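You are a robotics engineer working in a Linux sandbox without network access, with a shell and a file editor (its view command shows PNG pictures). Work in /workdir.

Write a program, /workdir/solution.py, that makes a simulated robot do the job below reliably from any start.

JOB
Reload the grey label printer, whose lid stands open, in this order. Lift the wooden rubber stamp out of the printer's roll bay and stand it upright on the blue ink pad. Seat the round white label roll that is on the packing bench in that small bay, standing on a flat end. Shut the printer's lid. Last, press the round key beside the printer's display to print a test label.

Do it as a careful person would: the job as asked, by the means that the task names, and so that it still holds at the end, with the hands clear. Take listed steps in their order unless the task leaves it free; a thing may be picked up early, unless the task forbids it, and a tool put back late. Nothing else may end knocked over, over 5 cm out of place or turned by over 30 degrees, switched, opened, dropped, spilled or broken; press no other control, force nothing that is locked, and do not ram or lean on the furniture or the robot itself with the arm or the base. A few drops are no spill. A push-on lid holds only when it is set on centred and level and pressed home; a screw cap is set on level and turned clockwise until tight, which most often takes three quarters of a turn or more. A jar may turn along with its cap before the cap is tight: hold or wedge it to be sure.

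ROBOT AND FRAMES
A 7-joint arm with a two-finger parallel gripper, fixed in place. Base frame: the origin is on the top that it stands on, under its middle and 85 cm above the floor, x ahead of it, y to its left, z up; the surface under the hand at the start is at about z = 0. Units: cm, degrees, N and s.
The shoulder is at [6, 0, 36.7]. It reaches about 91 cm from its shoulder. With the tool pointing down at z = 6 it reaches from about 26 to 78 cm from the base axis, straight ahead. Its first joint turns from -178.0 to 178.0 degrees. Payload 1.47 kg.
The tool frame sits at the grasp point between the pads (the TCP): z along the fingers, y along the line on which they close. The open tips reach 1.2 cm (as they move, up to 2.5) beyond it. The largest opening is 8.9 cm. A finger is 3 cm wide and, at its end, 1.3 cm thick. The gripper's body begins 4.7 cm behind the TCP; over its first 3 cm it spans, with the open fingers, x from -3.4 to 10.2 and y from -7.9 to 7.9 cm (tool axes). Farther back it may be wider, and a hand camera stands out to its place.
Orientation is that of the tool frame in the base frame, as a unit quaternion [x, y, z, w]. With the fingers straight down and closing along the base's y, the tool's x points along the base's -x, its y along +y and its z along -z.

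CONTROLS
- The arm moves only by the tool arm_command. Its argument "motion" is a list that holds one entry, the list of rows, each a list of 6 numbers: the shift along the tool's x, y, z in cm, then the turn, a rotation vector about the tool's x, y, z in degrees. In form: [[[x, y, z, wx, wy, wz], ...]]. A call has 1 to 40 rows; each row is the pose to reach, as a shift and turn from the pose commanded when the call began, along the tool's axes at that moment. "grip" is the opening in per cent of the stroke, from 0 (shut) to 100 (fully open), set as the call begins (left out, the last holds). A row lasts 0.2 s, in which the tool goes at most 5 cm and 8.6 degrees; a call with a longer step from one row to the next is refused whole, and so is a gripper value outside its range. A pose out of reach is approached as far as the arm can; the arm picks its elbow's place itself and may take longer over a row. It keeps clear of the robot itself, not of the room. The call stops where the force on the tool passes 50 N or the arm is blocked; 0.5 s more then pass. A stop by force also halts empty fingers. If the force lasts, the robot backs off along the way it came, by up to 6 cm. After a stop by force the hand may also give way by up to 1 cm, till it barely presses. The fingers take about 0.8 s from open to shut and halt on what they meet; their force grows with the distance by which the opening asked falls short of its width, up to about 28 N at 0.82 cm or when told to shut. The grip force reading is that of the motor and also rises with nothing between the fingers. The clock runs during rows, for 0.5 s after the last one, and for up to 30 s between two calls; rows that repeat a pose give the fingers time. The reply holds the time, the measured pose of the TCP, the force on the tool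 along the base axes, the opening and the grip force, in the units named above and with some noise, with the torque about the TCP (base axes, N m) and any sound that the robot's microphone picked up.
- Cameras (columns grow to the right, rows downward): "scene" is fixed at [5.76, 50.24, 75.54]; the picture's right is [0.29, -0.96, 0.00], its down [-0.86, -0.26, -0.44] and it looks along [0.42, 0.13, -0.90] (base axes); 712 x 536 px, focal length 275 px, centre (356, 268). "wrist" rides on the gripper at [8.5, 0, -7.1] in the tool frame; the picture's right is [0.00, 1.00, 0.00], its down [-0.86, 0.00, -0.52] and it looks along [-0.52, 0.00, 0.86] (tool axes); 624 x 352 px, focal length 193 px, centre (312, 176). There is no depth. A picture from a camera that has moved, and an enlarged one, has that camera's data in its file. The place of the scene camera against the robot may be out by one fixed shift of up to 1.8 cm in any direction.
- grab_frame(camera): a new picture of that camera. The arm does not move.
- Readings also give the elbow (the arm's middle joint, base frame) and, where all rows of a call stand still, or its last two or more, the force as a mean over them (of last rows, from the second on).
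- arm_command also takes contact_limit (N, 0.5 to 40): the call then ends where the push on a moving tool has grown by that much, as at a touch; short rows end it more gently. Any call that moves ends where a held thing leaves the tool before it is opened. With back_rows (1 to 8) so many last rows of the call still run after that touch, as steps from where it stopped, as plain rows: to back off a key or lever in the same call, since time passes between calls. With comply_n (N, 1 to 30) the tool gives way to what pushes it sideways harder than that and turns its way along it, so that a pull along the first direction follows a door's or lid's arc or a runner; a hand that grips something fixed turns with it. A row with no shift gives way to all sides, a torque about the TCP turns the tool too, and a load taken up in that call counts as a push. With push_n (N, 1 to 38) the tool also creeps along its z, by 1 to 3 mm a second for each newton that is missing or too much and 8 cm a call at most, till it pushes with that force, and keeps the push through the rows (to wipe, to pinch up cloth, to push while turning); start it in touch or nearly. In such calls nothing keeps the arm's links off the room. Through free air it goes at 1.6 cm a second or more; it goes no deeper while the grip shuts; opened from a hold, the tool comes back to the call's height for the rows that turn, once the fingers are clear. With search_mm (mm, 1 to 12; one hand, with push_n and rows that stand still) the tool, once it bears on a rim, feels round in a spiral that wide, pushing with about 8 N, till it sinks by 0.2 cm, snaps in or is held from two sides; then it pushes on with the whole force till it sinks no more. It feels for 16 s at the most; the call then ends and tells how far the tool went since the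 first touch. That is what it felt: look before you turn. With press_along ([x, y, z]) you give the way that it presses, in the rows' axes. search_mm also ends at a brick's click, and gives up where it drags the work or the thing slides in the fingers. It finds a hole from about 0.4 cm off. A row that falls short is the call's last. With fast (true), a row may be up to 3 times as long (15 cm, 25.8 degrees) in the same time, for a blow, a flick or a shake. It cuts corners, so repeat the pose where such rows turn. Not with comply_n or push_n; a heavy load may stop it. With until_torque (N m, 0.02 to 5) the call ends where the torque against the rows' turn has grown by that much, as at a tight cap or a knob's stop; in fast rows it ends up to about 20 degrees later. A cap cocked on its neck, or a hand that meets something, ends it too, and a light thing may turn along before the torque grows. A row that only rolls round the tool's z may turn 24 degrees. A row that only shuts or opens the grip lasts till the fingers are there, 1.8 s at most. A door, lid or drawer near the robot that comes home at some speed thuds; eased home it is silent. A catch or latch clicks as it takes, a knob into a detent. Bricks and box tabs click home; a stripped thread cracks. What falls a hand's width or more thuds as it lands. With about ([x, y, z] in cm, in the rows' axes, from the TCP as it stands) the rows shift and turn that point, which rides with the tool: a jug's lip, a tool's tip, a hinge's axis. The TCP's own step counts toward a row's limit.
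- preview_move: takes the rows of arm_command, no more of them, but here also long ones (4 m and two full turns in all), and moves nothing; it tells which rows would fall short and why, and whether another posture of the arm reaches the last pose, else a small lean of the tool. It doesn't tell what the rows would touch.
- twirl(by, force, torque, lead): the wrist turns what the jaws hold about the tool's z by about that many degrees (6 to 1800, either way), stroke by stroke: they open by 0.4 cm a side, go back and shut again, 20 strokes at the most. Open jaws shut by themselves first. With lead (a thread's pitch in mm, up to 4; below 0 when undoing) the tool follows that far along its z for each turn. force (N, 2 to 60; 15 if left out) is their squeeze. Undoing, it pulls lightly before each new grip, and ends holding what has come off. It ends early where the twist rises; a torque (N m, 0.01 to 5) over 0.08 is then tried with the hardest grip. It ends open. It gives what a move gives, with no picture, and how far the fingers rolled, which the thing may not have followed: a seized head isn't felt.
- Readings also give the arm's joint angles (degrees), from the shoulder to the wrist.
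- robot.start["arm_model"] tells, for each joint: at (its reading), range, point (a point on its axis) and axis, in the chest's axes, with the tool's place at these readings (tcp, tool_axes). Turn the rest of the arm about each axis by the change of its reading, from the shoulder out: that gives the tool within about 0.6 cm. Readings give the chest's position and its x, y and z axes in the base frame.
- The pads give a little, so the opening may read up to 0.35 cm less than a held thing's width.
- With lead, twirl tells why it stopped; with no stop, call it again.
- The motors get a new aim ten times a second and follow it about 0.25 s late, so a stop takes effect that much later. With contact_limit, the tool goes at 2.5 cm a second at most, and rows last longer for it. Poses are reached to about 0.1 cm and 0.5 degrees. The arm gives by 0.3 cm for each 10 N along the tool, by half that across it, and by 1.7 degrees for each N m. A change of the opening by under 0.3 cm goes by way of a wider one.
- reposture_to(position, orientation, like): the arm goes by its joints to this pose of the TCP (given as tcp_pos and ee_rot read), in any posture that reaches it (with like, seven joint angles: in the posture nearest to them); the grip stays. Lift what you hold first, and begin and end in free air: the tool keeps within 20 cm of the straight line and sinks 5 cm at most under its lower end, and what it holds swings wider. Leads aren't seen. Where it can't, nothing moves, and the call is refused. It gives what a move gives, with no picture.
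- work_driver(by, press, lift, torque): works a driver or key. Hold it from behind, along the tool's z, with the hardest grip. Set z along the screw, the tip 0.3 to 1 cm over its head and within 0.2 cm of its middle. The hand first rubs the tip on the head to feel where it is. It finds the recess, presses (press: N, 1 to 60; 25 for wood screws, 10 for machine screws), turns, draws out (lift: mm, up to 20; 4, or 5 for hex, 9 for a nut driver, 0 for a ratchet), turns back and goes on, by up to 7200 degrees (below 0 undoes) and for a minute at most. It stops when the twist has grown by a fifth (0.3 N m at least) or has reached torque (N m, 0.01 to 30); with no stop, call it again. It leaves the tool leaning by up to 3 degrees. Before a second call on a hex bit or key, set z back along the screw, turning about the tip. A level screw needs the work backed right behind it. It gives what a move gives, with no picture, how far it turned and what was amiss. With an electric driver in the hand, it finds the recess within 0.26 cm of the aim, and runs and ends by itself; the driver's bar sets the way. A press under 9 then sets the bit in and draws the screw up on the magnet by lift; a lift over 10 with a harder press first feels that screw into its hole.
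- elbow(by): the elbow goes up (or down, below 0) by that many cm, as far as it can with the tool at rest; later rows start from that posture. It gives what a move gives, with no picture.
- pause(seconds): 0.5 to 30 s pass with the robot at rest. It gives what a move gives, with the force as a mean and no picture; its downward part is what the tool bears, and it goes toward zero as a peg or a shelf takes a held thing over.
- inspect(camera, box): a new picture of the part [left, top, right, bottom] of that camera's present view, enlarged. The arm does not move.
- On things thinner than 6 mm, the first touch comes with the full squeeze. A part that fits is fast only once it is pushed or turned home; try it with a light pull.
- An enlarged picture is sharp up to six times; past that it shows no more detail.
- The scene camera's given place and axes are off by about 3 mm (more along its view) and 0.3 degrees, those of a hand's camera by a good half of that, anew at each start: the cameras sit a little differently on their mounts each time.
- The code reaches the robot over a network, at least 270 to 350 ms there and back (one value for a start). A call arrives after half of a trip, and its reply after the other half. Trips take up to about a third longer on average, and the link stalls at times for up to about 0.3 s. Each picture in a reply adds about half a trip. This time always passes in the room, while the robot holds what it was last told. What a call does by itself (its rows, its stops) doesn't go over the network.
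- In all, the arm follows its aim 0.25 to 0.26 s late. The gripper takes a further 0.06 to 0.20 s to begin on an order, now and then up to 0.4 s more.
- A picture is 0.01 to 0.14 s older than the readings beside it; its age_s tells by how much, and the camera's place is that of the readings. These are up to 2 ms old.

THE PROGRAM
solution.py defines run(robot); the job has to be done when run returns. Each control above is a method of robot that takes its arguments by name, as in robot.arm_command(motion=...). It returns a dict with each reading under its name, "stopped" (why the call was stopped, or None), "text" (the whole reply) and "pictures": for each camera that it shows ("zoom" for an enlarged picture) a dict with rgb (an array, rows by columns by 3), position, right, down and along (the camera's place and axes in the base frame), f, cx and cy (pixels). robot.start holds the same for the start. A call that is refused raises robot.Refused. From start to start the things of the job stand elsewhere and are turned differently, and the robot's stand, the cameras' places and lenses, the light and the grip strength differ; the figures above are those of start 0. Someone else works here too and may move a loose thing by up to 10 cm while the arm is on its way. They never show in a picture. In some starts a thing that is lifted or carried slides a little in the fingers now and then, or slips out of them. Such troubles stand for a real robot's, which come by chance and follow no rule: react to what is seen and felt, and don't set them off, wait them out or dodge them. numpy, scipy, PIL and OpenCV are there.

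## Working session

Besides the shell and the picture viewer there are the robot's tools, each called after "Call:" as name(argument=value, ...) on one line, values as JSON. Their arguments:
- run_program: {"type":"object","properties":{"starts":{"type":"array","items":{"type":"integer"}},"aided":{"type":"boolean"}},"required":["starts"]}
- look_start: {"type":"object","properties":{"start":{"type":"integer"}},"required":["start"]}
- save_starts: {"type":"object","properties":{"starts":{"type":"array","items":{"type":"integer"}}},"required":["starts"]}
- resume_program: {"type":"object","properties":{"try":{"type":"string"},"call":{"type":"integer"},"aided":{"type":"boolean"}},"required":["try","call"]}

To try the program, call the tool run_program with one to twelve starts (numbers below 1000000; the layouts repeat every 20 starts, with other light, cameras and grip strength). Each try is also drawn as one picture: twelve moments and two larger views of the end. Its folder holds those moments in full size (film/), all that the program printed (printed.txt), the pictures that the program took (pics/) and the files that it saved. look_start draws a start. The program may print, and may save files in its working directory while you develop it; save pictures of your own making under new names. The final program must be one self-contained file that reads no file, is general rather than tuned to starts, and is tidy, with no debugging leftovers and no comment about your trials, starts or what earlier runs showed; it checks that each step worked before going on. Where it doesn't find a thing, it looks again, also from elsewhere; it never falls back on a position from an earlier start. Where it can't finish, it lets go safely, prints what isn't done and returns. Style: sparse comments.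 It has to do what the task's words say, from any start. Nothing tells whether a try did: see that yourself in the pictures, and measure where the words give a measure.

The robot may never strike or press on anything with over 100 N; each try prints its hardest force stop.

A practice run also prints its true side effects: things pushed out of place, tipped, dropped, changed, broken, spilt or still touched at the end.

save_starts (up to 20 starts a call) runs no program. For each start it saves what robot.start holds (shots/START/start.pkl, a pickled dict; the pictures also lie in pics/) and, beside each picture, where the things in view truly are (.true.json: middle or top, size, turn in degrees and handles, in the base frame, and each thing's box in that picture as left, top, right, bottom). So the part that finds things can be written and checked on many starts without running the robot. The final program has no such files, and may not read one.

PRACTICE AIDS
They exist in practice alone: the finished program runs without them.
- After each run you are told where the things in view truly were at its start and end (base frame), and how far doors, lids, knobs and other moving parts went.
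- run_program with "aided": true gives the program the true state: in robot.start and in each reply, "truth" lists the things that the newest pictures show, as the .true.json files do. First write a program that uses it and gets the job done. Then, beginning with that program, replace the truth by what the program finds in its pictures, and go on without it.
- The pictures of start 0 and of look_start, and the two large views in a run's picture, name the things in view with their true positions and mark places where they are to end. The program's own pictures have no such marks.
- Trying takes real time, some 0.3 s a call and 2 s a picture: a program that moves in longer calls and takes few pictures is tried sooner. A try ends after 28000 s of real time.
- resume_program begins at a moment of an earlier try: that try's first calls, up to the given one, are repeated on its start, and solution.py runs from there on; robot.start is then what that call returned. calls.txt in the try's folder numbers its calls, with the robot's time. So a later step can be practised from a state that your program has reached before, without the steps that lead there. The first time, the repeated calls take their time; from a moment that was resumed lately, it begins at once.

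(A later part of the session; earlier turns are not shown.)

Call:
run_program(starts=[200,201,202,203,204,205,206,207,208,209])

```text
start 200: the program ran to its end; ended at 274 s after 147 calls; force stops 0; side effects: none; picture: runs/017_start200/film.png
truly, at the start (base frame, cm): rubber stamp middle [10.1, 60.7, 5.1], turned 45.0 degrees; ink pad top [51.9, 57.8, 1.4], turned 156.0 degrees; label roll middle [44.1, 32.1, 3.2], turned 49.0 degrees; printer roll bay top [10.1, 60.7, 1.2], turned 45.0 degrees; printer lid middle [3.6, 67.1, 16.1], turned to 110.0 degrees (shut 0.0, open 110.0); print key middle [21.2, 55.9, 10.0], slid to -0.0 (shut 0.0, open 0.2); end barrier switch middle [-19.2, 36.2, 11.4], turned to 0.0 degrees (shut 0.0, open 70.0); reset button middle [-14.5, 30.8, 10.8], slid to -0.0 (shut 0.0, open 0.4); roller return button middle [-9.2, 36.1, 10.8], slid to -0.0 (shut 0.0, open 0.4); stop button middle [-18.4, 26.9, 10.8], slid to -0.0 (shut 0.0, open 0.4); speed dial middle [-11.4, 44.0, 11.4], turned to 60.0 degrees (shut 0.0, open 120.0); direction switch middle [-26.3, 29.1, 11.4], turned to 0.0 degrees (shut 0.0, open 70.0); roller outfeed button middle [-4.9, 40.3, 10.8], slid to -0.0 (shut 0.0, open 0.4); start button middle [-22.3, 23.0, 10.8], slid to -0.0 (shut 0.0, open 0.4); emergency stop button middle [-28.3, 18.4, 13.0], slid to 0.0 (shut 0.0, open 1.2); main switch middle [-37.8, 27.9, 11.3], turned to 90.0 degrees (shut 0.0, open 90.0)
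truly, at the end (base frame, cm): rubber stamp middle [51.8, 57.5, 5.3], turned 150.0 degrees; ink pad top [51.9, 57.8, 1.4], turned 156.0 degrees; printer lid middle [9.8, 60.9, 10.8], turned to -0.0 degrees (shut 0.0, open 110.0); print key middle [21.2, 55.9, 10.0], slid to -0.0 (shut 0.0, open 0.2); label printer middle [14.5, 56.2, 5.0], turned 45.0 degrees; sponge middle [17.7, 30.4, 1.6]; roller outfeed button middle [-4.9, 40.3, 10.8], slid to -0.0 (shut 0.0, open 0.4); scale power key middle [37.8, 73.2, 5.2], slid to -0.0 (shut 0.0, open 0.2); label printer cord middle [-2.8, 56.2, 0.9]; roller return button middle [-9.2, 36.1, 10.8], slid to -0.0 (shut 0.0, open 0.4); speed dial middle [-11.4, 44.0, 11.4], turned to 60.0 degrees (shut 0.0, open 120.0); ink pad middle [50.4, 54.5, 0.8], turned 156.0 degrees; check scale middle [27.4, 78.7, 3.5], turned 45.0 degrees; marker pen middle [-0.7, 29.0, 0.9], turned 51.0 degrees; tare key middle [40.7, 76.0, 5.2], slid to -0.0 (shut 0.0, open 0.2); label printer plug middle [-10.3, 53.3, 5.0], turned 135.0 degrees
truly, parts that move: printer lid turns from 0 (shut) to 110 (open) degrees: 110 at the start, -0 to 110 on the way, -0 at the end; print key slides from 0 (shut) to 2 (open) mm: -0 at the start, -0 to 1.1 on the way, -0 at the end; end barrier switch turns from 0 (shut) to 70 (open) degrees: 0 at the start, 0 to 0 on the way, 0 at the end; reset button slides from 0 (shut) to 4 (open) mm: -0 at the start, -0 to -0 on the way, -0 at the end; roller return button slides from 0 (shut) to 4 (open) mm: -0 at the start, -0 to -0 on the way, -0 at the end; stop button slides from 0 (shut) to 4 (open) mm: -0 at the start, -0 to -0 on the way, -0 at the end; speed dial turns from 0 (shut) to 120 (open) degrees: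 60 at the start, 60 to 60 on the way, 60 at the end; direction switch turns from 0 (shut) to 70 (open) degrees: 0 at the start, 0 to 0 on the way, 0 at the end
Trying again: the move was stopped: stopped in row 11: the held thing left the tool; the commanded pose is now the measured one
Done.

start 201: the program ran to its end; ended at 214 s after 126 calls; force stops 0; side effects: none; picture: runs/017_start201/film.png
truly, at the start (base frame, cm): rubber stamp middle [6.5, 64.2, 5.1], turned 45.0 degrees; ink pad top [42.0, 56.2, 1.4], turned 59.0 degrees; label roll middle [52.3, 49.1, 3.2], turned 3.0 degrees; printer roll bay top [6.5, 64.2, 1.2], turned 45.0 degrees; printer lid middle [0.1, 70.6, 16.1], turned to 110.0 degrees (shut 0.0, open 110.0); print key middle [17.7, 59.4, 10.0], slid to -0.0 (shut 0.0, open 0.2); roller outfeed button middle [-8.5, 43.8, 10.8], slid to -0.0 (shut 0.0, open 0.4); speed dial middle [-15.0, 47.5, 11.4], turned to 60.0 degrees (shut 0.0, open 120.0); roller return button middle [-12.7, 39.6, 10.8], slid to -0.0 (shut 0.0, open 0.4); reset button middle [-18.0, 34.3, 10.8], slid to -0.0 (shut 0.0, open 0.4); end barrier switch middle [-22.8, 39.7, 11.4], turned to 0.0 degrees (shut 0.0, open 70.0); label printer plug middle [-13.9, 56.8, 5.0], turned 135.0 degrees; stop button middle [-21.9, 30.4, 10.8], slid to -0.0 (shut 0.0, open 0.4); label printer middle [11.0, 59.7, 5.0], turned 45.0 degrees; label printer cord middle [-6.3, 59.8, 0.9]; marker pen middle [-4.2, 32.5, 0.9], turned 51.0 degrees
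truly, at the end (base frame, cm): rubber stamp middle [42.3, 56.2, 5.3], turned 62.0 degrees; ink pad top [42.0, 56.2, 1.4], turned 59.0 degrees; label roll middle [6.4, 64.1, 4.4], turned -54.0 degrees; printer lid middle [6.2, 64.5, 10.8], turned to -0.0 degrees (shut 0.0, open 110.0); print key middle [17.7, 59.4, 10.0], slid to -0.0 (shut 0.0, open 0.2); label printer middle [11.0, 59.7, 5.0], turned 45.0 degrees; sponge middle [14.1, 33.9, 1.6]; roller outfeed button middle [-8.5, 43.8, 10.8], slid to -0.0 (shut 0.0, open 0.4); ink pad middle [38.9, 58.1, 0.8], turned 59.0 degrees; scale power key middle [34.3, 76.7, 5.2], slid to -0.0 (shut 0.0, open 0.2); label printer cord middle [-6.3, 59.8, 0.9]; roller return button middle [-12.7, 39.6, 10.8], slid to -0.0 (shut 0.0, open 0.4); speed dial middle [-15.0, 47.5, 11.4], turned to 60.0 degrees (shut 0.0, open 120.0); marker pen middle [-4.2, 32.5, 0.9], turned 51.0 degrees; check scale middle [23.9, 82.2, 3.5], turned 45.0 degrees; label printer plug middle [-13.9, 56.8, 5.0], turned 135.0 degrees
truly, parts that move: printer lid turns from 0 (shut) to 110 (open) degrees: 110 at the start, -0 to 110 on the way, -0 at the end; print key slides from 0 (shut) to 2 (open) mm: -0 at the start, -0 to 1.2 on the way, -0 at the end; roller outfeed button slides from 0 (shut) to 4 (open) mm: -0 at the start, -0 to -0 on the way, -0 at the end; speed dial turns from 0 (shut) to 120 (open) degrees: 60 at the start, 60 to 60 on the way, 60 at the end; roller return button slides from 0 (shut) to 4 (open) mm: -0 at the start, -0 to -0 on the way, -0 at the end; reset button slides from 0 (shut) to 4 (open) mm: -0 at the start, -0 to -0 on the way, -0 at the end; end barrier switch turns from 0 (shut) to 70 (open) degrees: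 0 at the start, 0 to 0 on the way, 0 at the end; stop button slides from 0 (shut) to 4 (open) mm: -0 at the start, -0 to -0 on the way, -0 at the end
Done.

start 202: the program ran to its end; ended at 217 s after 122 calls; force stops 0; side effects: none; picture: runs/017_start202/film.png
truly, at the start (base frame, cm): rubber stamp middle [10.1, 60.7, 5.1], turned 45.0 degrees; ink pad top [56.4, 50.9, 1.4], turned 138.0 degrees; label roll middle [37.3, 41.0, 3.2], turned -137.0 degrees; printer lid middle [3.6, 67.1, 16.1], turned to 110.0 degrees (shut 0.0, open 110.0); print key middle [21.2, 55.9, 10.0], slid to -0.0 (shut 0.0, open 0.2)
truly, at the end (base frame, cm): rubber stamp middle [56.5, 50.7, 5.3], turned -36.0 degrees; ink pad top [56.4, 50.9, 1.4], turned 138.0 degrees; label roll middle [10.1, 60.4, 4.4], turned 135.0 degrees; printer lid middle [9.8, 60.9, 10.8], turned to -0.0 degrees (shut 0.0, open 110.0); print key middle [21.2, 55.9, 10.0], slid to -0.0 (shut 0.0, open 0.2); label printer middle [14.5, 56.2, 5.0], turned 45.0 degrees; sponge middle [17.7, 30.4, 1.6]; roller outfeed button middle [-4.9, 40.3, 10.8], slid to -0.0 (shut 0.0, open 0.4); roller return button middle [-9.2, 36.1, 10.8], slid to -0.0 (shut 0.0, open 0.4); label printer cord middle [-2.8, 56.2, 0.9]; speed dial middle [-11.4, 44.0, 11.4], turned to 60.0 degrees (shut 0.0, open 120.0); scale power key middle [37.8, 73.2, 5.2], slid to -0.0 (shut 0.0, open 0.2); marker pen middle [-0.7, 29.0, 0.9], turned 51.0 degrees; label printer plug middle [-10.3, 53.3, 5.0], turned 135.0 degrees; check scale middle [27.4, 78.7, 3.5], turned 45.0 degrees; tare key middle [40.7, 76.0, 5.2], slid to -0.0 (shut 0.0, open 0.2)
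truly, parts that move: printer lid turns from 0 (shut) to 110 (open) degrees: 110 at the start, -0 to 110 on the way, -0 at the end; print key slides from 0 (shut) to 2 (open) mm: -0 at the start, -0 to 1.2 on the way, -0 at the end; roller outfeed button slides from 0 (shut) to 4 (open) mm: -0 at the start, -0 to -0 on the way, -0 at the end; speed dial turns from 0 (shut) to 120 (open) degrees: 60 at the start, 60 to 60 on the way, 60 at the end; roller return button slides from 0 (shut) to 4 (open) mm: -0 at the start, -0 to -0 on the way, -0 at the end; scale power key slides from 0 (shut) to 2 (open) mm: -0 at the start, -0 to -0 on the way, -0 at the end; tare key slides from 0 (shut) to 2 (open) mm: -0 at the start, -0 to -0 on the way, -0 at the end; end barrier switch turns from 0 (shut) to 70 (open) degrees: 0 at the start, 0 to 0 on the way, 0 at the end
Done.

start 203: the program ran to its end; ended at 219 s after 127 calls; force stops 0; side effects: none; picture: runs/017_start203/film.png
truly, at the start (base frame, cm): rubber stamp middle [50.0, 45.8, 5.1], turned 0.0 degrees; ink pad top [72.8, 10.6, 1.4], turned -140.0 degrees; label roll middle [45.6, 3.7, 3.2], turned 149.0 degrees; printer roll bay top [50.0, 45.8, 1.2], turned 0.0 degrees; printer lid middle [50.0, 54.9, 16.1], turned to 110.0 degrees (shut 0.0, open 110.0); print key middle [54.5, 34.5, 10.0], slid to -0.0 (shut 0.0, open 0.2); speed dial middle [23.0, 49.2, 11.4], turned to 60.0 degrees (shut 0.0, open 120.0); roller return button middle [19.0, 42.0, 10.8], slid to -0.0 (shut 0.0, open 0.4); end barrier switch middle [12.0, 49.2, 11.4], turned to 0.0 degrees (shut 0.0, open 70.0); roller outfeed button middle [25.0, 42.0, 10.8], slid to -0.0 (shut 0.0, open 0.4); reset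 button middle [11.5, 42.0, 10.8], slid to -0.0 (shut 0.0, open 0.4); stop button middle [6.0, 42.0, 10.8], slid to -0.0 (shut 0.0, open 0.4); direction switch middle [2.0, 49.2, 11.4], turned to 0.0 degrees (shut 0.0, open 70.0); start button middle [0.5, 42.0, 10.8], slid to -0.0 (shut 0.0, open 0.4); label printer plug middle [30.4, 55.0, 5.0], turned 90.0 degrees; emergency stop button middle [-7.0, 43.0, 13.0], slid to 0.0 (shut 0.0, open 1.2)
truly, at the end (base frame, cm): rubber stamp middle [73.1, 10.4, 5.3], turned 40.0 degrees; ink pad top [72.8, 10.6, 1.4], turned -140.0 degrees; printer lid middle [50.0, 46.2, 10.8], turned to -0.0 degrees (shut 0.0, open 110.0); print key middle [54.5, 34.5, 10.0], slid to -0.0 (shut 0.0, open 0.2); label printer middle [50.0, 39.5, 5.0], turned 0.0 degrees; sponge middle [34.0, 19.0, 1.6]; roller outfeed button middle [25.0, 42.0, 10.8], slid to -0.0 (shut 0.0, open 0.4); scale power key middle [78.5, 35.0, 5.2], slid to -0.0 (shut 0.0, open 0.2); label printer cord middle [37.8, 51.7, 0.9]; roller return button middle [19.0, 42.0, 10.8], slid to -0.0 (shut 0.0, open 0.4); speed dial middle [23.0, 49.2, 11.4], turned to 60.0 degrees (shut 0.0, open 120.0); check scale middle [75.0, 46.3, 3.5], turned 0.0 degrees; ink pad middle [75.1, 7.8, 0.8], turned -140.0 degrees; tare key middle [82.5, 35.0, 5.2], slid to -0.0 (shut 0.0, open 0.2); marker pen middle [20.0, 31.0, 0.9], turned 6.0 degrees; label printer plug middle [30.4, 55.0, 5.0], turned 90.0 degrees
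truly, parts that move: printer lid turns from 0 (shut) to 110 (open) degrees: 110 at the start, -0 to 110 on the way, -0 at the end; print key slides from 0 (shut) to 2 (open) mm: -0 at the start, -0 to 1.3 on the way, -0 at the end; speed dial turns from 0 (shut) to 120 (open) degrees: 60 at the start, 60 to 60 on the way, 60 at the end; roller return button slides from 0 (shut) to 4 (open) mm: -0 at the start, -0 to -0 on the way, -0 at the end; end barrier switch turns from 0 (shut) to 70 (open) degrees: 0 at the start, 0 to 0 on the way, 0 at the end; roller outfeed button slides from 0 (shut) to 4 (open) mm: -0 at the start, -0 to -0 on the way, -0 at the end; reset button slides from 0 (shut) to 4 (open) mm: -0 at the start, -0 to -0 on the way, -0 at the end; stop button slides from 0 (shut) to 4 (open) mm: -0 at the start, -0 to -0 on the way, -0 at the end
Done.

start 204: the program ran to its end; ended at 230 s after 125 calls; force stops 0; side effects: none; picture: runs/017_start204/film.png
truly, at the start (base frame, cm): rubber stamp middle [6.5, 64.2, 5.1], turned 45.0 degrees; ink pad top [51.6, 58.2, 1.4], turned -108.0 degrees; label roll middle [43.2, 47.6, 3.2], turned 49.0 degrees; printer lid middle [0.1, 70.6, 16.1], turned to 110.0 degrees (shut 0.0, open 110.0); print key middle [17.7, 59.4, 10.0], slid to -0.0 (shut 0.0, open 0.2)
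truly, at the end (base frame, cm): rubber stamp middle [51.7, 58.2, 5.3], turned -107.0 degrees; ink pad top [51.6, 58.2, 1.4], turned -108.0 degrees; label roll middle [6.7, 64.3, 4.4], turned -21.0 degrees; printer lid middle [6.2, 64.5, 10.8], turned to -0.0 degrees (shut 0.0, open 110.0); print key middle [17.7, 59.4, 10.0], slid to -0.0 (shut 0.0, open 0.2); label printer middle [11.0, 59.7, 5.0], turned 45.0 degrees; sponge middle [14.1, 33.9, 1.6]; roller outfeed button middle [-8.5, 43.8, 10.8], slid to -0.0 (shut 0.0, open 0.4); roller return button middle [-12.7, 39.6, 10.8], slid to -0.0 (shut 0.0, open 0.4); label printer cord middle [-6.3, 59.8, 0.9]; speed dial middle [-15.0, 47.5, 11.4], turned to 60.0 degrees (shut 0.0, open 120.0); scale power key middle [34.3, 76.7, 5.2], slid to -0.0 (shut 0.0, open 0.2); marker pen middle [-4.2, 32.5, 0.9], turned 51.0 degrees; label printer plug middle [-13.9, 56.8, 5.0], turned 135.0 degrees; check scale middle [23.9, 82.2, 3.5], turned 45.0 degrees; tare key middle [37.1, 79.5, 5.2], slid to -0.0 (shut 0.0, open 0.2)
truly, parts that move: printer lid turns from 0 (shut) to 110 (open) degrees: 110 at the start, -0 to 110 on the way, -0 at the end; print key slides from 0 (shut) to 2 (open) mm: -0 at the start, -0 to 1.1 on the way, -0 at the end; roller outfeed button slides from 0 (shut) to 4 (open) mm: -0 at the start, -0 to -0 on the way, -0 at the end; speed dial turns from 0 (shut) to 120 (open) degrees: 60 at the start, 60 to 60 on the way, 60 at the end; scale power key slides from 0 (shut) to 2 (open) mm: -0 at the start, -0 to -0 on the way, -0 at the end; roller return button slides from 0 (shut) to 4 (open) mm: -0 at the start, -0 to -0 on the way, -0 at the end; tare key slides from 0 (shut) to 2 (open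) mm: -0 at the start, -0 to -0 on the way, -0 at the end; spray bottle trigger turns from 0 (shut) to 20 (open) degrees: -0 at the start, -0 to -0 on the way, -0 at the end
Done.

start 205: the program ran to its end; ended at 219 s after 124 calls; force stops 0; side effects: none; picture: runs/017_start205/film.png
truly, at the start (base frame, cm): rubber stamp middle [10.0, 60.7, 5.1], turned 45.0 degrees; ink pad top [51.3, 37.0, 1.4], turned -1.0 degrees; label roll middle [42.3, 23.2, 3.2], turned -86.0 degrees; printer lid middle [3.6, 67.1, 16.1], turned to 110.0 degrees (shut 0.0, open 110.0); print key middle [21.2, 55.9, 10.0], slid to -0.0 (shut 0.0, open 0.2); speed dial middle [-11.5, 44.0, 11.4], turned to 60.0 degrees (shut 0.0, open 120.0); end barrier switch middle [-19.2, 36.2, 11.4], turned to 0.0 degrees (shut 0.0, open 70.0); roller return button middle [-9.2, 36.1, 10.8], slid to -0.0 (shut 0.0, open 0.4); roller outfeed button middle [-4.9, 40.3, 10.8], slid to -0.0 (shut 0.0, open 0.4); reset button middle [-14.5, 30.8, 10.8], slid to -0.0 (shut 0.0, open 0.4); direction switch middle [-26.3, 29.1, 11.4], turned to 0.0 degrees (shut 0.0, open 70.0); stop button middle [-18.4, 26.9, 10.8], slid to -0.0 (shut 0.0, open 0.4); start button middle [-22.3, 23.0, 10.8], slid to -0.0 (shut 0.0, open 0.4); label printer plug middle [-10.3, 53.3, 5.0], turned 135.0 degrees; main switch middle [-37.8, 27.9, 11.3], turned to 90.0 degrees (shut 0.0, open 90.0); emergency stop button middle [-28.3, 18.4, 13.0], slid to 0.0 (shut 0.0, open 1.2)
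truly, at the end (base frame, cm): rubber stamp middle [51.5, 36.5, 5.3], turned 1.0 degrees; ink pad top [51.3, 37.0, 1.4], turned -1.0 degrees; label roll middle [10.1, 60.6, 4.4], turned 170.0 degrees; printer lid middle [9.8, 60.9, 10.8], turned to -0.0 degrees (shut 0.0, open 110.0); print key middle [21.2, 55.9, 10.0], slid to -0.0 (shut 0.0, open 0.2); label printer middle [14.5, 56.2, 5.0], turned 45.0 degrees; sponge middle [17.7, 30.4, 1.6]; roller outfeed button middle [-4.9, 40.3, 10.8], slid to -0.0 (shut 0.0, open 0.4); label printer cord middle [-2.8, 56.2, 0.9]; roller return button middle [-9.2, 36.1, 10.8], slid to -0.0 (shut 0.0, open 0.4); speed dial middle [-11.5, 44.0, 11.4], turned to 60.0 degrees (shut 0.0, open 120.0); marker pen middle [-0.7, 29.0, 0.9], turned 51.0 degrees; label printer plug middle [-10.3, 53.3, 5.0], turned 135.0 degrees; check scale middle [27.4, 78.7, 3.5], turned 45.0 degrees; ink pad middle [51.4, 40.6, 0.8], turned -1.0 degrees; batch card middle [6.0, 19.4, 0.0], turned 42.0 degrees
truly, parts that move: printer lid turns from 0 (shut) to 110 (open) degrees: 110 at the start, -0 to 110 on the way, -0 at the end; print key slides from 0 (shut) to 2 (open) mm: -0 at the start, -0 to 1.2 on the way, -0 at the end; speed dial turns from 0 (shut) to 120 (open) degrees: 60 at the start, 60 to 60 on the way, 60 at the end; end barrier switch turns from 0 (shut) to 70 (open) degrees: 0 at the start, 0 to 0 on the way, 0 at the end; roller return button slides from 0 (shut) to 4 (open) mm: -0 at the start, -0 to -0 on the way, -0 at the end; roller outfeed button slides from 0 (shut) to 4 (open) mm: -0 at the start, -0 to -0 on the way, -0 at the end; reset button slides from 0 (shut) to 4 (open) mm: -0 at the start, -0 to -0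 on the way, -0 at the end; direction switch turns from 0 (shut) to 70 (open) degrees: 0 at the start, 0 to 0 on the way, 0 at the end
Done.

start 206: the program ran to its end; ended at 231 s after 128 calls; force stops 0; side effects: none; picture: runs/017_start206/film.png
truly, at the start (base frame, cm): rubber stamp middle [10.1, 60.7, 5.1], turned 45.0 degrees; ink pad top [59.8, 51.5, 1.4], turned 96.0 degrees; label roll middle [37.1, 55.9, 3.2], turned -96.0 degrees; printer roll bay top [10.1, 60.7, 1.2], turned 45.0 degrees; printer lid middle [3.6, 67.1, 16.1], turned to 110.0 degrees (shut 0.0, open 110.0); print key middle [21.2, 55.9, 10.0], slid to -0.0 (shut 0.0, open 0.2); roller outfeed button middle [-4.9, 40.3, 10.8], slid to -0.0 (shut 0.0, open 0.4); roller return button middle [-9.2, 36.1, 10.8], slid to -0.0 (shut 0.0, open 0.4); speed dial middle [-11.4, 44.0, 11.4], turned to 60.0 degrees (shut 0.0, open 120.0); reset button middle [-14.5, 30.8, 10.8], slid to -0.0 (shut 0.0, open 0.4); end barrier switch middle [-19.2, 36.2, 11.4], turned to 0.0 degrees (shut 0.0, open 70.0); stop button middle [-18.4, 26.9, 10.8], slid to -0.0 (shut 0.0, open 0.4); label printer middle [14.5, 56.2, 5.0], turned 45.0 degrees; label printer plug middle [-10.3, 53.3, 5.0], turned 135.0 degrees; marker pen middle [-0.7, 29.0, 0.9], turned 51.0 degrees; sponge middle [17.7, 30.4, 1.6]
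truly, at the end (base frame, cm): rubber stamp middle [59.7, 51.5, 5.3], turned -84.0 degrees; ink pad top [59.8, 51.5, 1.4], turned 96.0 degrees; printer lid middle [9.8, 60.9, 10.8], turned to -0.0 degrees (shut 0.0, open 110.0); print key middle [21.2, 55.9, 10.0], slid to -0.0 (shut 0.0, open 0.2); label printer middle [14.5, 56.2, 5.0], turned 45.0 degrees; sponge middle [17.7, 30.4, 1.6]; roller outfeed button middle [-4.9, 40.3, 10.8], slid to -0.0 (shut 0.0, open 0.4); scale power key middle [37.8, 73.2, 5.2], slid to -0.0 (shut 0.0, open 0.2); label printer cord middle [-2.8, 56.2, 0.9]; roller return button middle [-9.2, 36.1, 10.8], slid to -0.0 (shut 0.0, open 0.4); speed dial middle [-11.4, 44.0, 11.4], turned to 60.0 degrees (shut 0.0, open 120.0); marker pen middle [-0.7, 29.0, 0.9], turned 51.0 degrees; check scale middle [27.4, 78.7, 3.5], turned 45.0 degrees; tare key middle [40.7, 76.0, 5.2], slid to -0.0 (shut 0.0, open 0.2); label printer plug middle [-10.3, 53.3, 5.0], turned 135.0 degrees; batch card middle [6.0, 19.4, 0.0], turned 42.0 degrees
truly, parts that move: printer lid turns from 0 (shut) to 110 (open) degrees: 110 at the start, -0 to 110 on the way, -0 at the end; print key slides from 0 (shut) to 2 (open) mm: -0 at the start, -0 to 1.2 on the way, -0 at the end; roller outfeed button slides from 0 (shut) to 4 (open) mm: -0 at the start, -0 to -0 on the way, -0 at the end; roller return button slides from 0 (shut) to 4 (open) mm: -0 at the start, -0 to -0 on the way, -0 at the end; speed dial turns from 0 (shut) to 120 (open) degrees: 60 at the start, 60 to 60 on the way, 60 at the end; reset button slides from 0 (shut) to 4 (open) mm: -0 at the start, -0 to -0 on the way, -0 at the end; end barrier switch turns from 0 (shut) to 70 (open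) degrees: 0 at the start, 0 to 0 on the way, 0 at the end; stop button slides from 0 (shut) to 4 (open) mm: -0 at the start, -0 to -0 on the way, -0 at the end
Done.

start 207: the program ran to its end; ended at 243 s after 126 calls; force stops 0; side effects: none; picture: runs/017_start207/film.png
truly, at the start (base frame, cm): rubber stamp middle [39.2, 30.0, 0.1], turned 90.0 degrees; ink pad top [69.9, 50.9, -3.6], turned -116.0 degrees; label roll middle [77.4, 13.9, -1.8], turned -4.0 degrees; printer lid middle [30.1, 30.0, 11.1], turned to 110.0 degrees (shut 0.0, open 110.0); nut pouch middle [3.4, 57.0, 3.1], turned 88.0 degrees; spray bottle trigger middle [28.0, 71.3, 17.5], turned to -0.0 degrees (shut 0.0, open 20.0)
truly, at the end (base frame, cm): rubber stamp middle [69.4, 50.6, 0.3], turned -112.0 degrees; ink pad top [69.9, 50.9, -3.6], turned -116.0 degrees; label roll middle [39.5, 30.0, -0.6], turned -35.0 degrees; printer lid middle [38.8, 30.0, 5.8], turned to -0.0 degrees (shut 0.0, open 110.0); print key middle [50.5, 34.5, 5.0], slid to -0.0 (shut 0.0, open 0.2); label printer middle [45.5, 30.0, 0.0], turned 90.0 degrees; sponge middle [66.0, 14.0, -3.4]; roller outfeed button middle [43.0, 5.0, 5.8], slid to -0.0 (shut 0.0, open 0.4); roller return button middle [43.0, -1.0, 5.8], slid to -0.0 (shut 0.0, open 0.4); label printer cord middle [33.3, 17.8, -4.1]; speed dial middle [35.8, 3.0, 6.4], turned to 60.0 degrees (shut 0.0, open 120.0); ink pad middle [73.2, 49.3, -4.2], turned -116.0 degrees; marker pen middle [54.0, 0.0, -4.1], turned 96.0 degrees; label printer plug middle [30.0, 10.4, 0.0], turned -180.0 degrees; check scale middle [38.7, 55.0, -1.5], turned 90.0 degrees; batch card middle [65.5, -2.0, -5.0], turned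 87.0 degrees
truly, parts that move: printer lid turns from 0 (shut) to 110 (open) degrees: 110 at the start, -0 to 110 on the way, -0 at the end; spray bottle trigger turns from 0 (shut) to 20 (open) degrees: -0 at the start, -0 to -0 on the way, -0 at the end; roller outfeed button slides from 0 (shut) to 4 (open) mm: -0 at the start, -0 to -0 on the way, -0 at the end; speed dial turns from 0 (shut) to 120 (open) degrees: 60 at the start, 60 to 60 on the way, 60 at the end; roller return button slides from 0 (shut) to 4 (open) mm: -0 at the start, -0 to -0 on the way, -0 at the end; end barrier switch turns from 0 (shut) to 70 (open) degrees: 0 at the start, 0 to 0 on the way, 0 at the end; reset button slides from 0 (shut) to 4 (open) mm: -0 at the start, -0 to -0 on the way, -0 at the end; print key slides from 0 (shut) to 2 (open) mm: -0 at the start, -0 to 1.3 on the way, -0 at the end
Done.

start 208: the program ran to its end; ended at 228 s after 131 calls; force stops 0; side effects: none; picture: runs/017_start208/film.png
truly, at the start (base frame, cm): rubber stamp middle [10.0, 60.7, 5.1], turned 45.0 degrees; ink pad top [42.9, 54.6, 1.4], turned -96.0 degrees; label roll middle [32.4, 25.3, 3.2], turned 1.0 degrees; printer roll bay top [10.0, 60.7, 1.2], turned 45.0 degrees; printer lid middle [3.6, 67.1, 16.1], turned to 110.0 degrees (shut 0.0, open 110.0); print key middle [21.2, 55.9, 10.0], slid to -0.0 (shut 0.0, open 0.2); roller outfeed button middle [-4.9, 40.3, 10.8], slid to -0.0 (shut 0.0, open 0.4); roller return button middle [-9.2, 36.1, 10.8], slid to -0.0 (shut 0.0, open 0.4); speed dial middle [-11.5, 44.0, 11.4], turned to 60.0 degrees (shut 0.0, open 120.0); label printer middle [14.5, 56.2, 5.0], turned 45.0 degrees; sponge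 middle [17.7, 30.4, 1.6]; end barrier switch middle [-19.2, 36.2, 11.4], turned to 0.0 degrees (shut 0.0, open 70.0); label printer plug middle [-10.3, 53.3, 5.0], turned 135.0 degrees; marker pen middle [-0.7, 29.0, 0.9], turned 51.0 degrees
truly, at the end (base frame, cm): rubber stamp middle [43.2, 54.6, 5.3], turned 83.0 degrees; ink pad top [42.9, 54.6, 1.4], turned -96.0 degrees; printer lid middle [9.8, 60.9, 10.8], turned to -0.0 degrees (shut 0.0, open 110.0); print key middle [21.2, 55.9, 10.0], slid to -0.0 (shut 0.0, open 0.2); label printer middle [14.5, 56.2, 5.0], turned 45.0 degrees; sponge middle [17.7, 30.4, 1.6]; roller outfeed button middle [-4.9, 40.3, 10.8], slid to -0.0 (shut 0.0, open 0.4); ink pad middle [46.4, 54.2, 0.8], turned -96.0 degrees; scale power key middle [37.8, 73.2, 5.2], slid to -0.0 (shut 0.0, open 0.2); label printer cord middle [-2.8, 56.2, 0.9]; roller return button middle [-9.2, 36.1, 10.8], slid to -0.0 (shut 0.0, open 0.4); speed dial middle [-11.5, 44.0, 11.4], turned to 60.0 degrees (shut 0.0, open 120.0); check scale middle [27.4, 78.7, 3.5], turned 45.0 degrees; marker pen middle [-0.7, 29.0, 0.9], turned 51.0 degrees; tare key middle [40.7, 76.0, 5.2], slid to -0.0 (shut 0.0, open 0.2); label printer plug middle [-10.3, 53.3, 5.0], turned 135.0 degrees
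truly, parts that move: printer lid turns from 0 (shut) to 110 (open) degrees: 110 at the start, -0 to 110 on the way, -0 at the end; print key slides from 0 (shut) to 2 (open) mm: -0 at the start, -0 to 1.1 on the way, -0 at the end; roller outfeed button slides from 0 (shut) to 4 (open) mm: -0 at the start, -0 to -0 on the way, -0 at the end; roller return button slides from 0 (shut) to 4 (open) mm: -0 at the start, -0 to -0 on the way, -0 at the end; speed dial turns from 0 (shut) to 120 (open) degrees: 60 at the start, 60 to 60 on the way, 60 at the end; end barrier switch turns from 0 (shut) to 70 (open) degrees: 0 at the start, 0 to 0 on the way, 0 at the end; scale power key slides from 0 (shut) to 2 (open) mm: -0 at the start, -0 to -0 on the way, -0 at the end; tare key slides from 0 (shut) to 2 (open) mm: -0 at the start, -0 to -0 on the way, -0 at the end
Done.

start 209: the program ran to its end; ended at 237 s after 125 calls; force stops 0; side effects: none; picture: runs/017_start209/film.png
truly, at the start (base frame, cm): rubber stamp middle [50.0, 45.8, 5.1], turned 0.0 degrees; ink pad top [62.8, 7.1, 1.4], turned 92.0 degrees; label roll middle [38.0, 1.2, 3.2], turned 79.0 degrees; printer roll bay top [50.0, 45.8, 1.2], turned 0.0 degrees; printer lid middle [50.0, 54.9, 16.1], turned to 110.0 degrees (shut 0.0, open 110.0); print key middle [54.5, 34.5, 10.0], slid to -0.0 (shut 0.0, open 0.2); ink pad middle [59.2, 7.0, 0.8], turned 92.0 degrees; sponge middle [34.0, 19.0, 1.6]
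truly, at the end (base frame, cm): rubber stamp middle [63.3, 7.2, 5.3], turned 95.0 degrees; ink pad top [62.8, 7.1, 1.4], turned 92.0 degrees; label roll middle [50.0, 45.8, 4.4], turned 10.0 degrees; printer lid middle [50.0, 46.2, 10.8], turned to -0.0 degrees (shut 0.0, open 110.0); print key middle [54.5, 34.5, 10.0], slid to -0.0 (shut 0.0, open 0.2); label printer middle [50.0, 39.5, 5.0], turned 0.0 degrees; sponge middle [34.0, 19.0, 1.6]; roller outfeed button middle [25.0, 42.0, 10.8], slid to -0.0 (shut 0.0, open 0.4); ink pad middle [59.2, 7.0, 0.8], turned 92.0 degrees; roller return button middle [19.0, 42.0, 10.8], slid to -0.0 (shut 0.0, open 0.4); label printer cord middle [37.8, 51.7, 0.9]; speed dial middle [23.0, 49.2, 11.4], turned to 60.0 degrees (shut 0.0, open 120.0); scale power key middle [78.5, 35.0, 5.2], slid to -0.0 (shut 0.0, open 0.2); marker pen middle [20.0, 31.0, 0.9], turned 6.0 degrees; label printer plug middle [30.4, 55.0, 5.0], turned 90.0 degrees; check scale middle [75.0, 46.3, 3.5], turned 0.0 degrees
truly, parts that move: printer lid turns from 0 (shut) to 110 (open) degrees: 110 at the start, -0 to 110 on the way, -0 at the end; print key slides from 0 (shut) to 2 (open) mm: -0 at the start, -0 to 1.1 on the way, -0 at the end; roller outfeed button slides from 0 (shut) to 4 (open) mm: -0 at the start, -0 to -0 on the way, -0 at the end; speed dial turns from 0 (shut) to 120 (open) degrees: 60 at the start, 60 to 60 on the way, 60 at the end; scale power key slides from 0 (shut) to 2 (open) mm: -0 at the start, -0 to -0 on the way, -0 at the end; roller return button slides from 0 (shut) to 4 (open) mm: -0 at the start, -0 to -0 on the way, -0 at the end; tare key slides from 0 (shut) to 2 (open) mm: -0 at the start, -0 to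 -0 on the way, -0 at the end; end barrier switch turns from 0 (shut) to 70 (open) degrees: 0 at the start, 0 to 0 on the way, 0 at the end
Done.
```

View /workdir/runs/017_start200/film.png

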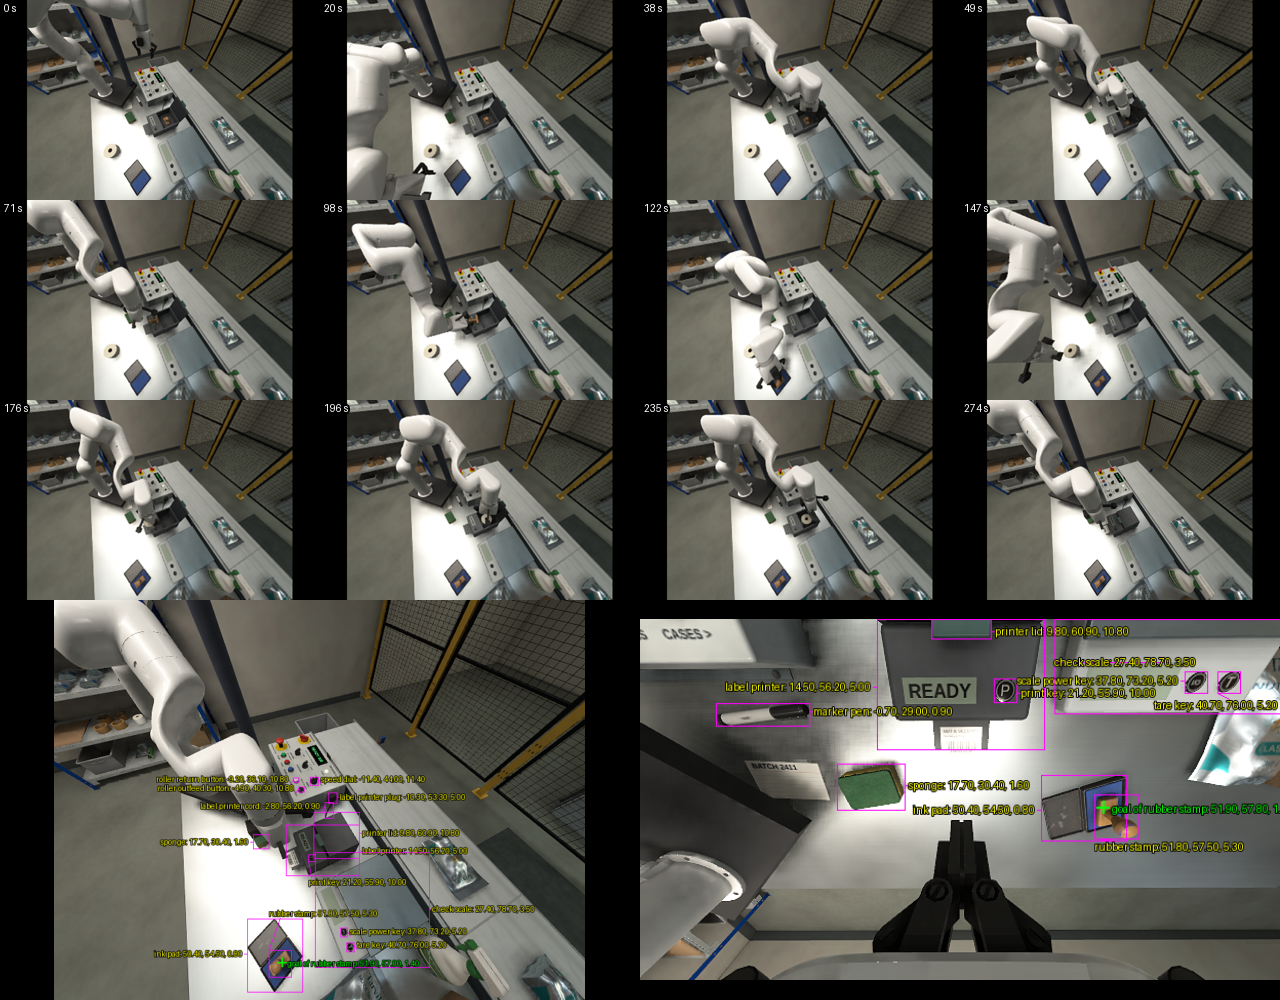

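```bash
cd /workdir/runs/017_start200; ls . film | head -40; grep -n -E 'left the tool|thud|click' calls.txt | cut -c1-200; sed -n '28,40p' calls.txt | cut -c1-160
```

```text
.:
calls.txt
film
film.png
pics
printed.txt
solution.py

film:
00_0s.png
01_20s.png
02_38s.png
03_49s.png
04_71s.png
05_98s.png
06_122s.png
07_147s.png
08_176s.png
09_196s.png
10_235s.png
11_274s.png
28 56.2 s grab_frame
29 58.4 s arm_command
30 59.9 s arm_command
31 60.5 s preview_move
32 63.5 s arm_command
33 65.3 s pause
34 66.8 s arm_command
35 68.0 s arm_command
36 68.6 s preview_move
37 70.8 s arm_command
38 71.1 s grab_frame
39 72.9 s preview_move
40 75.6 s arm_command
```

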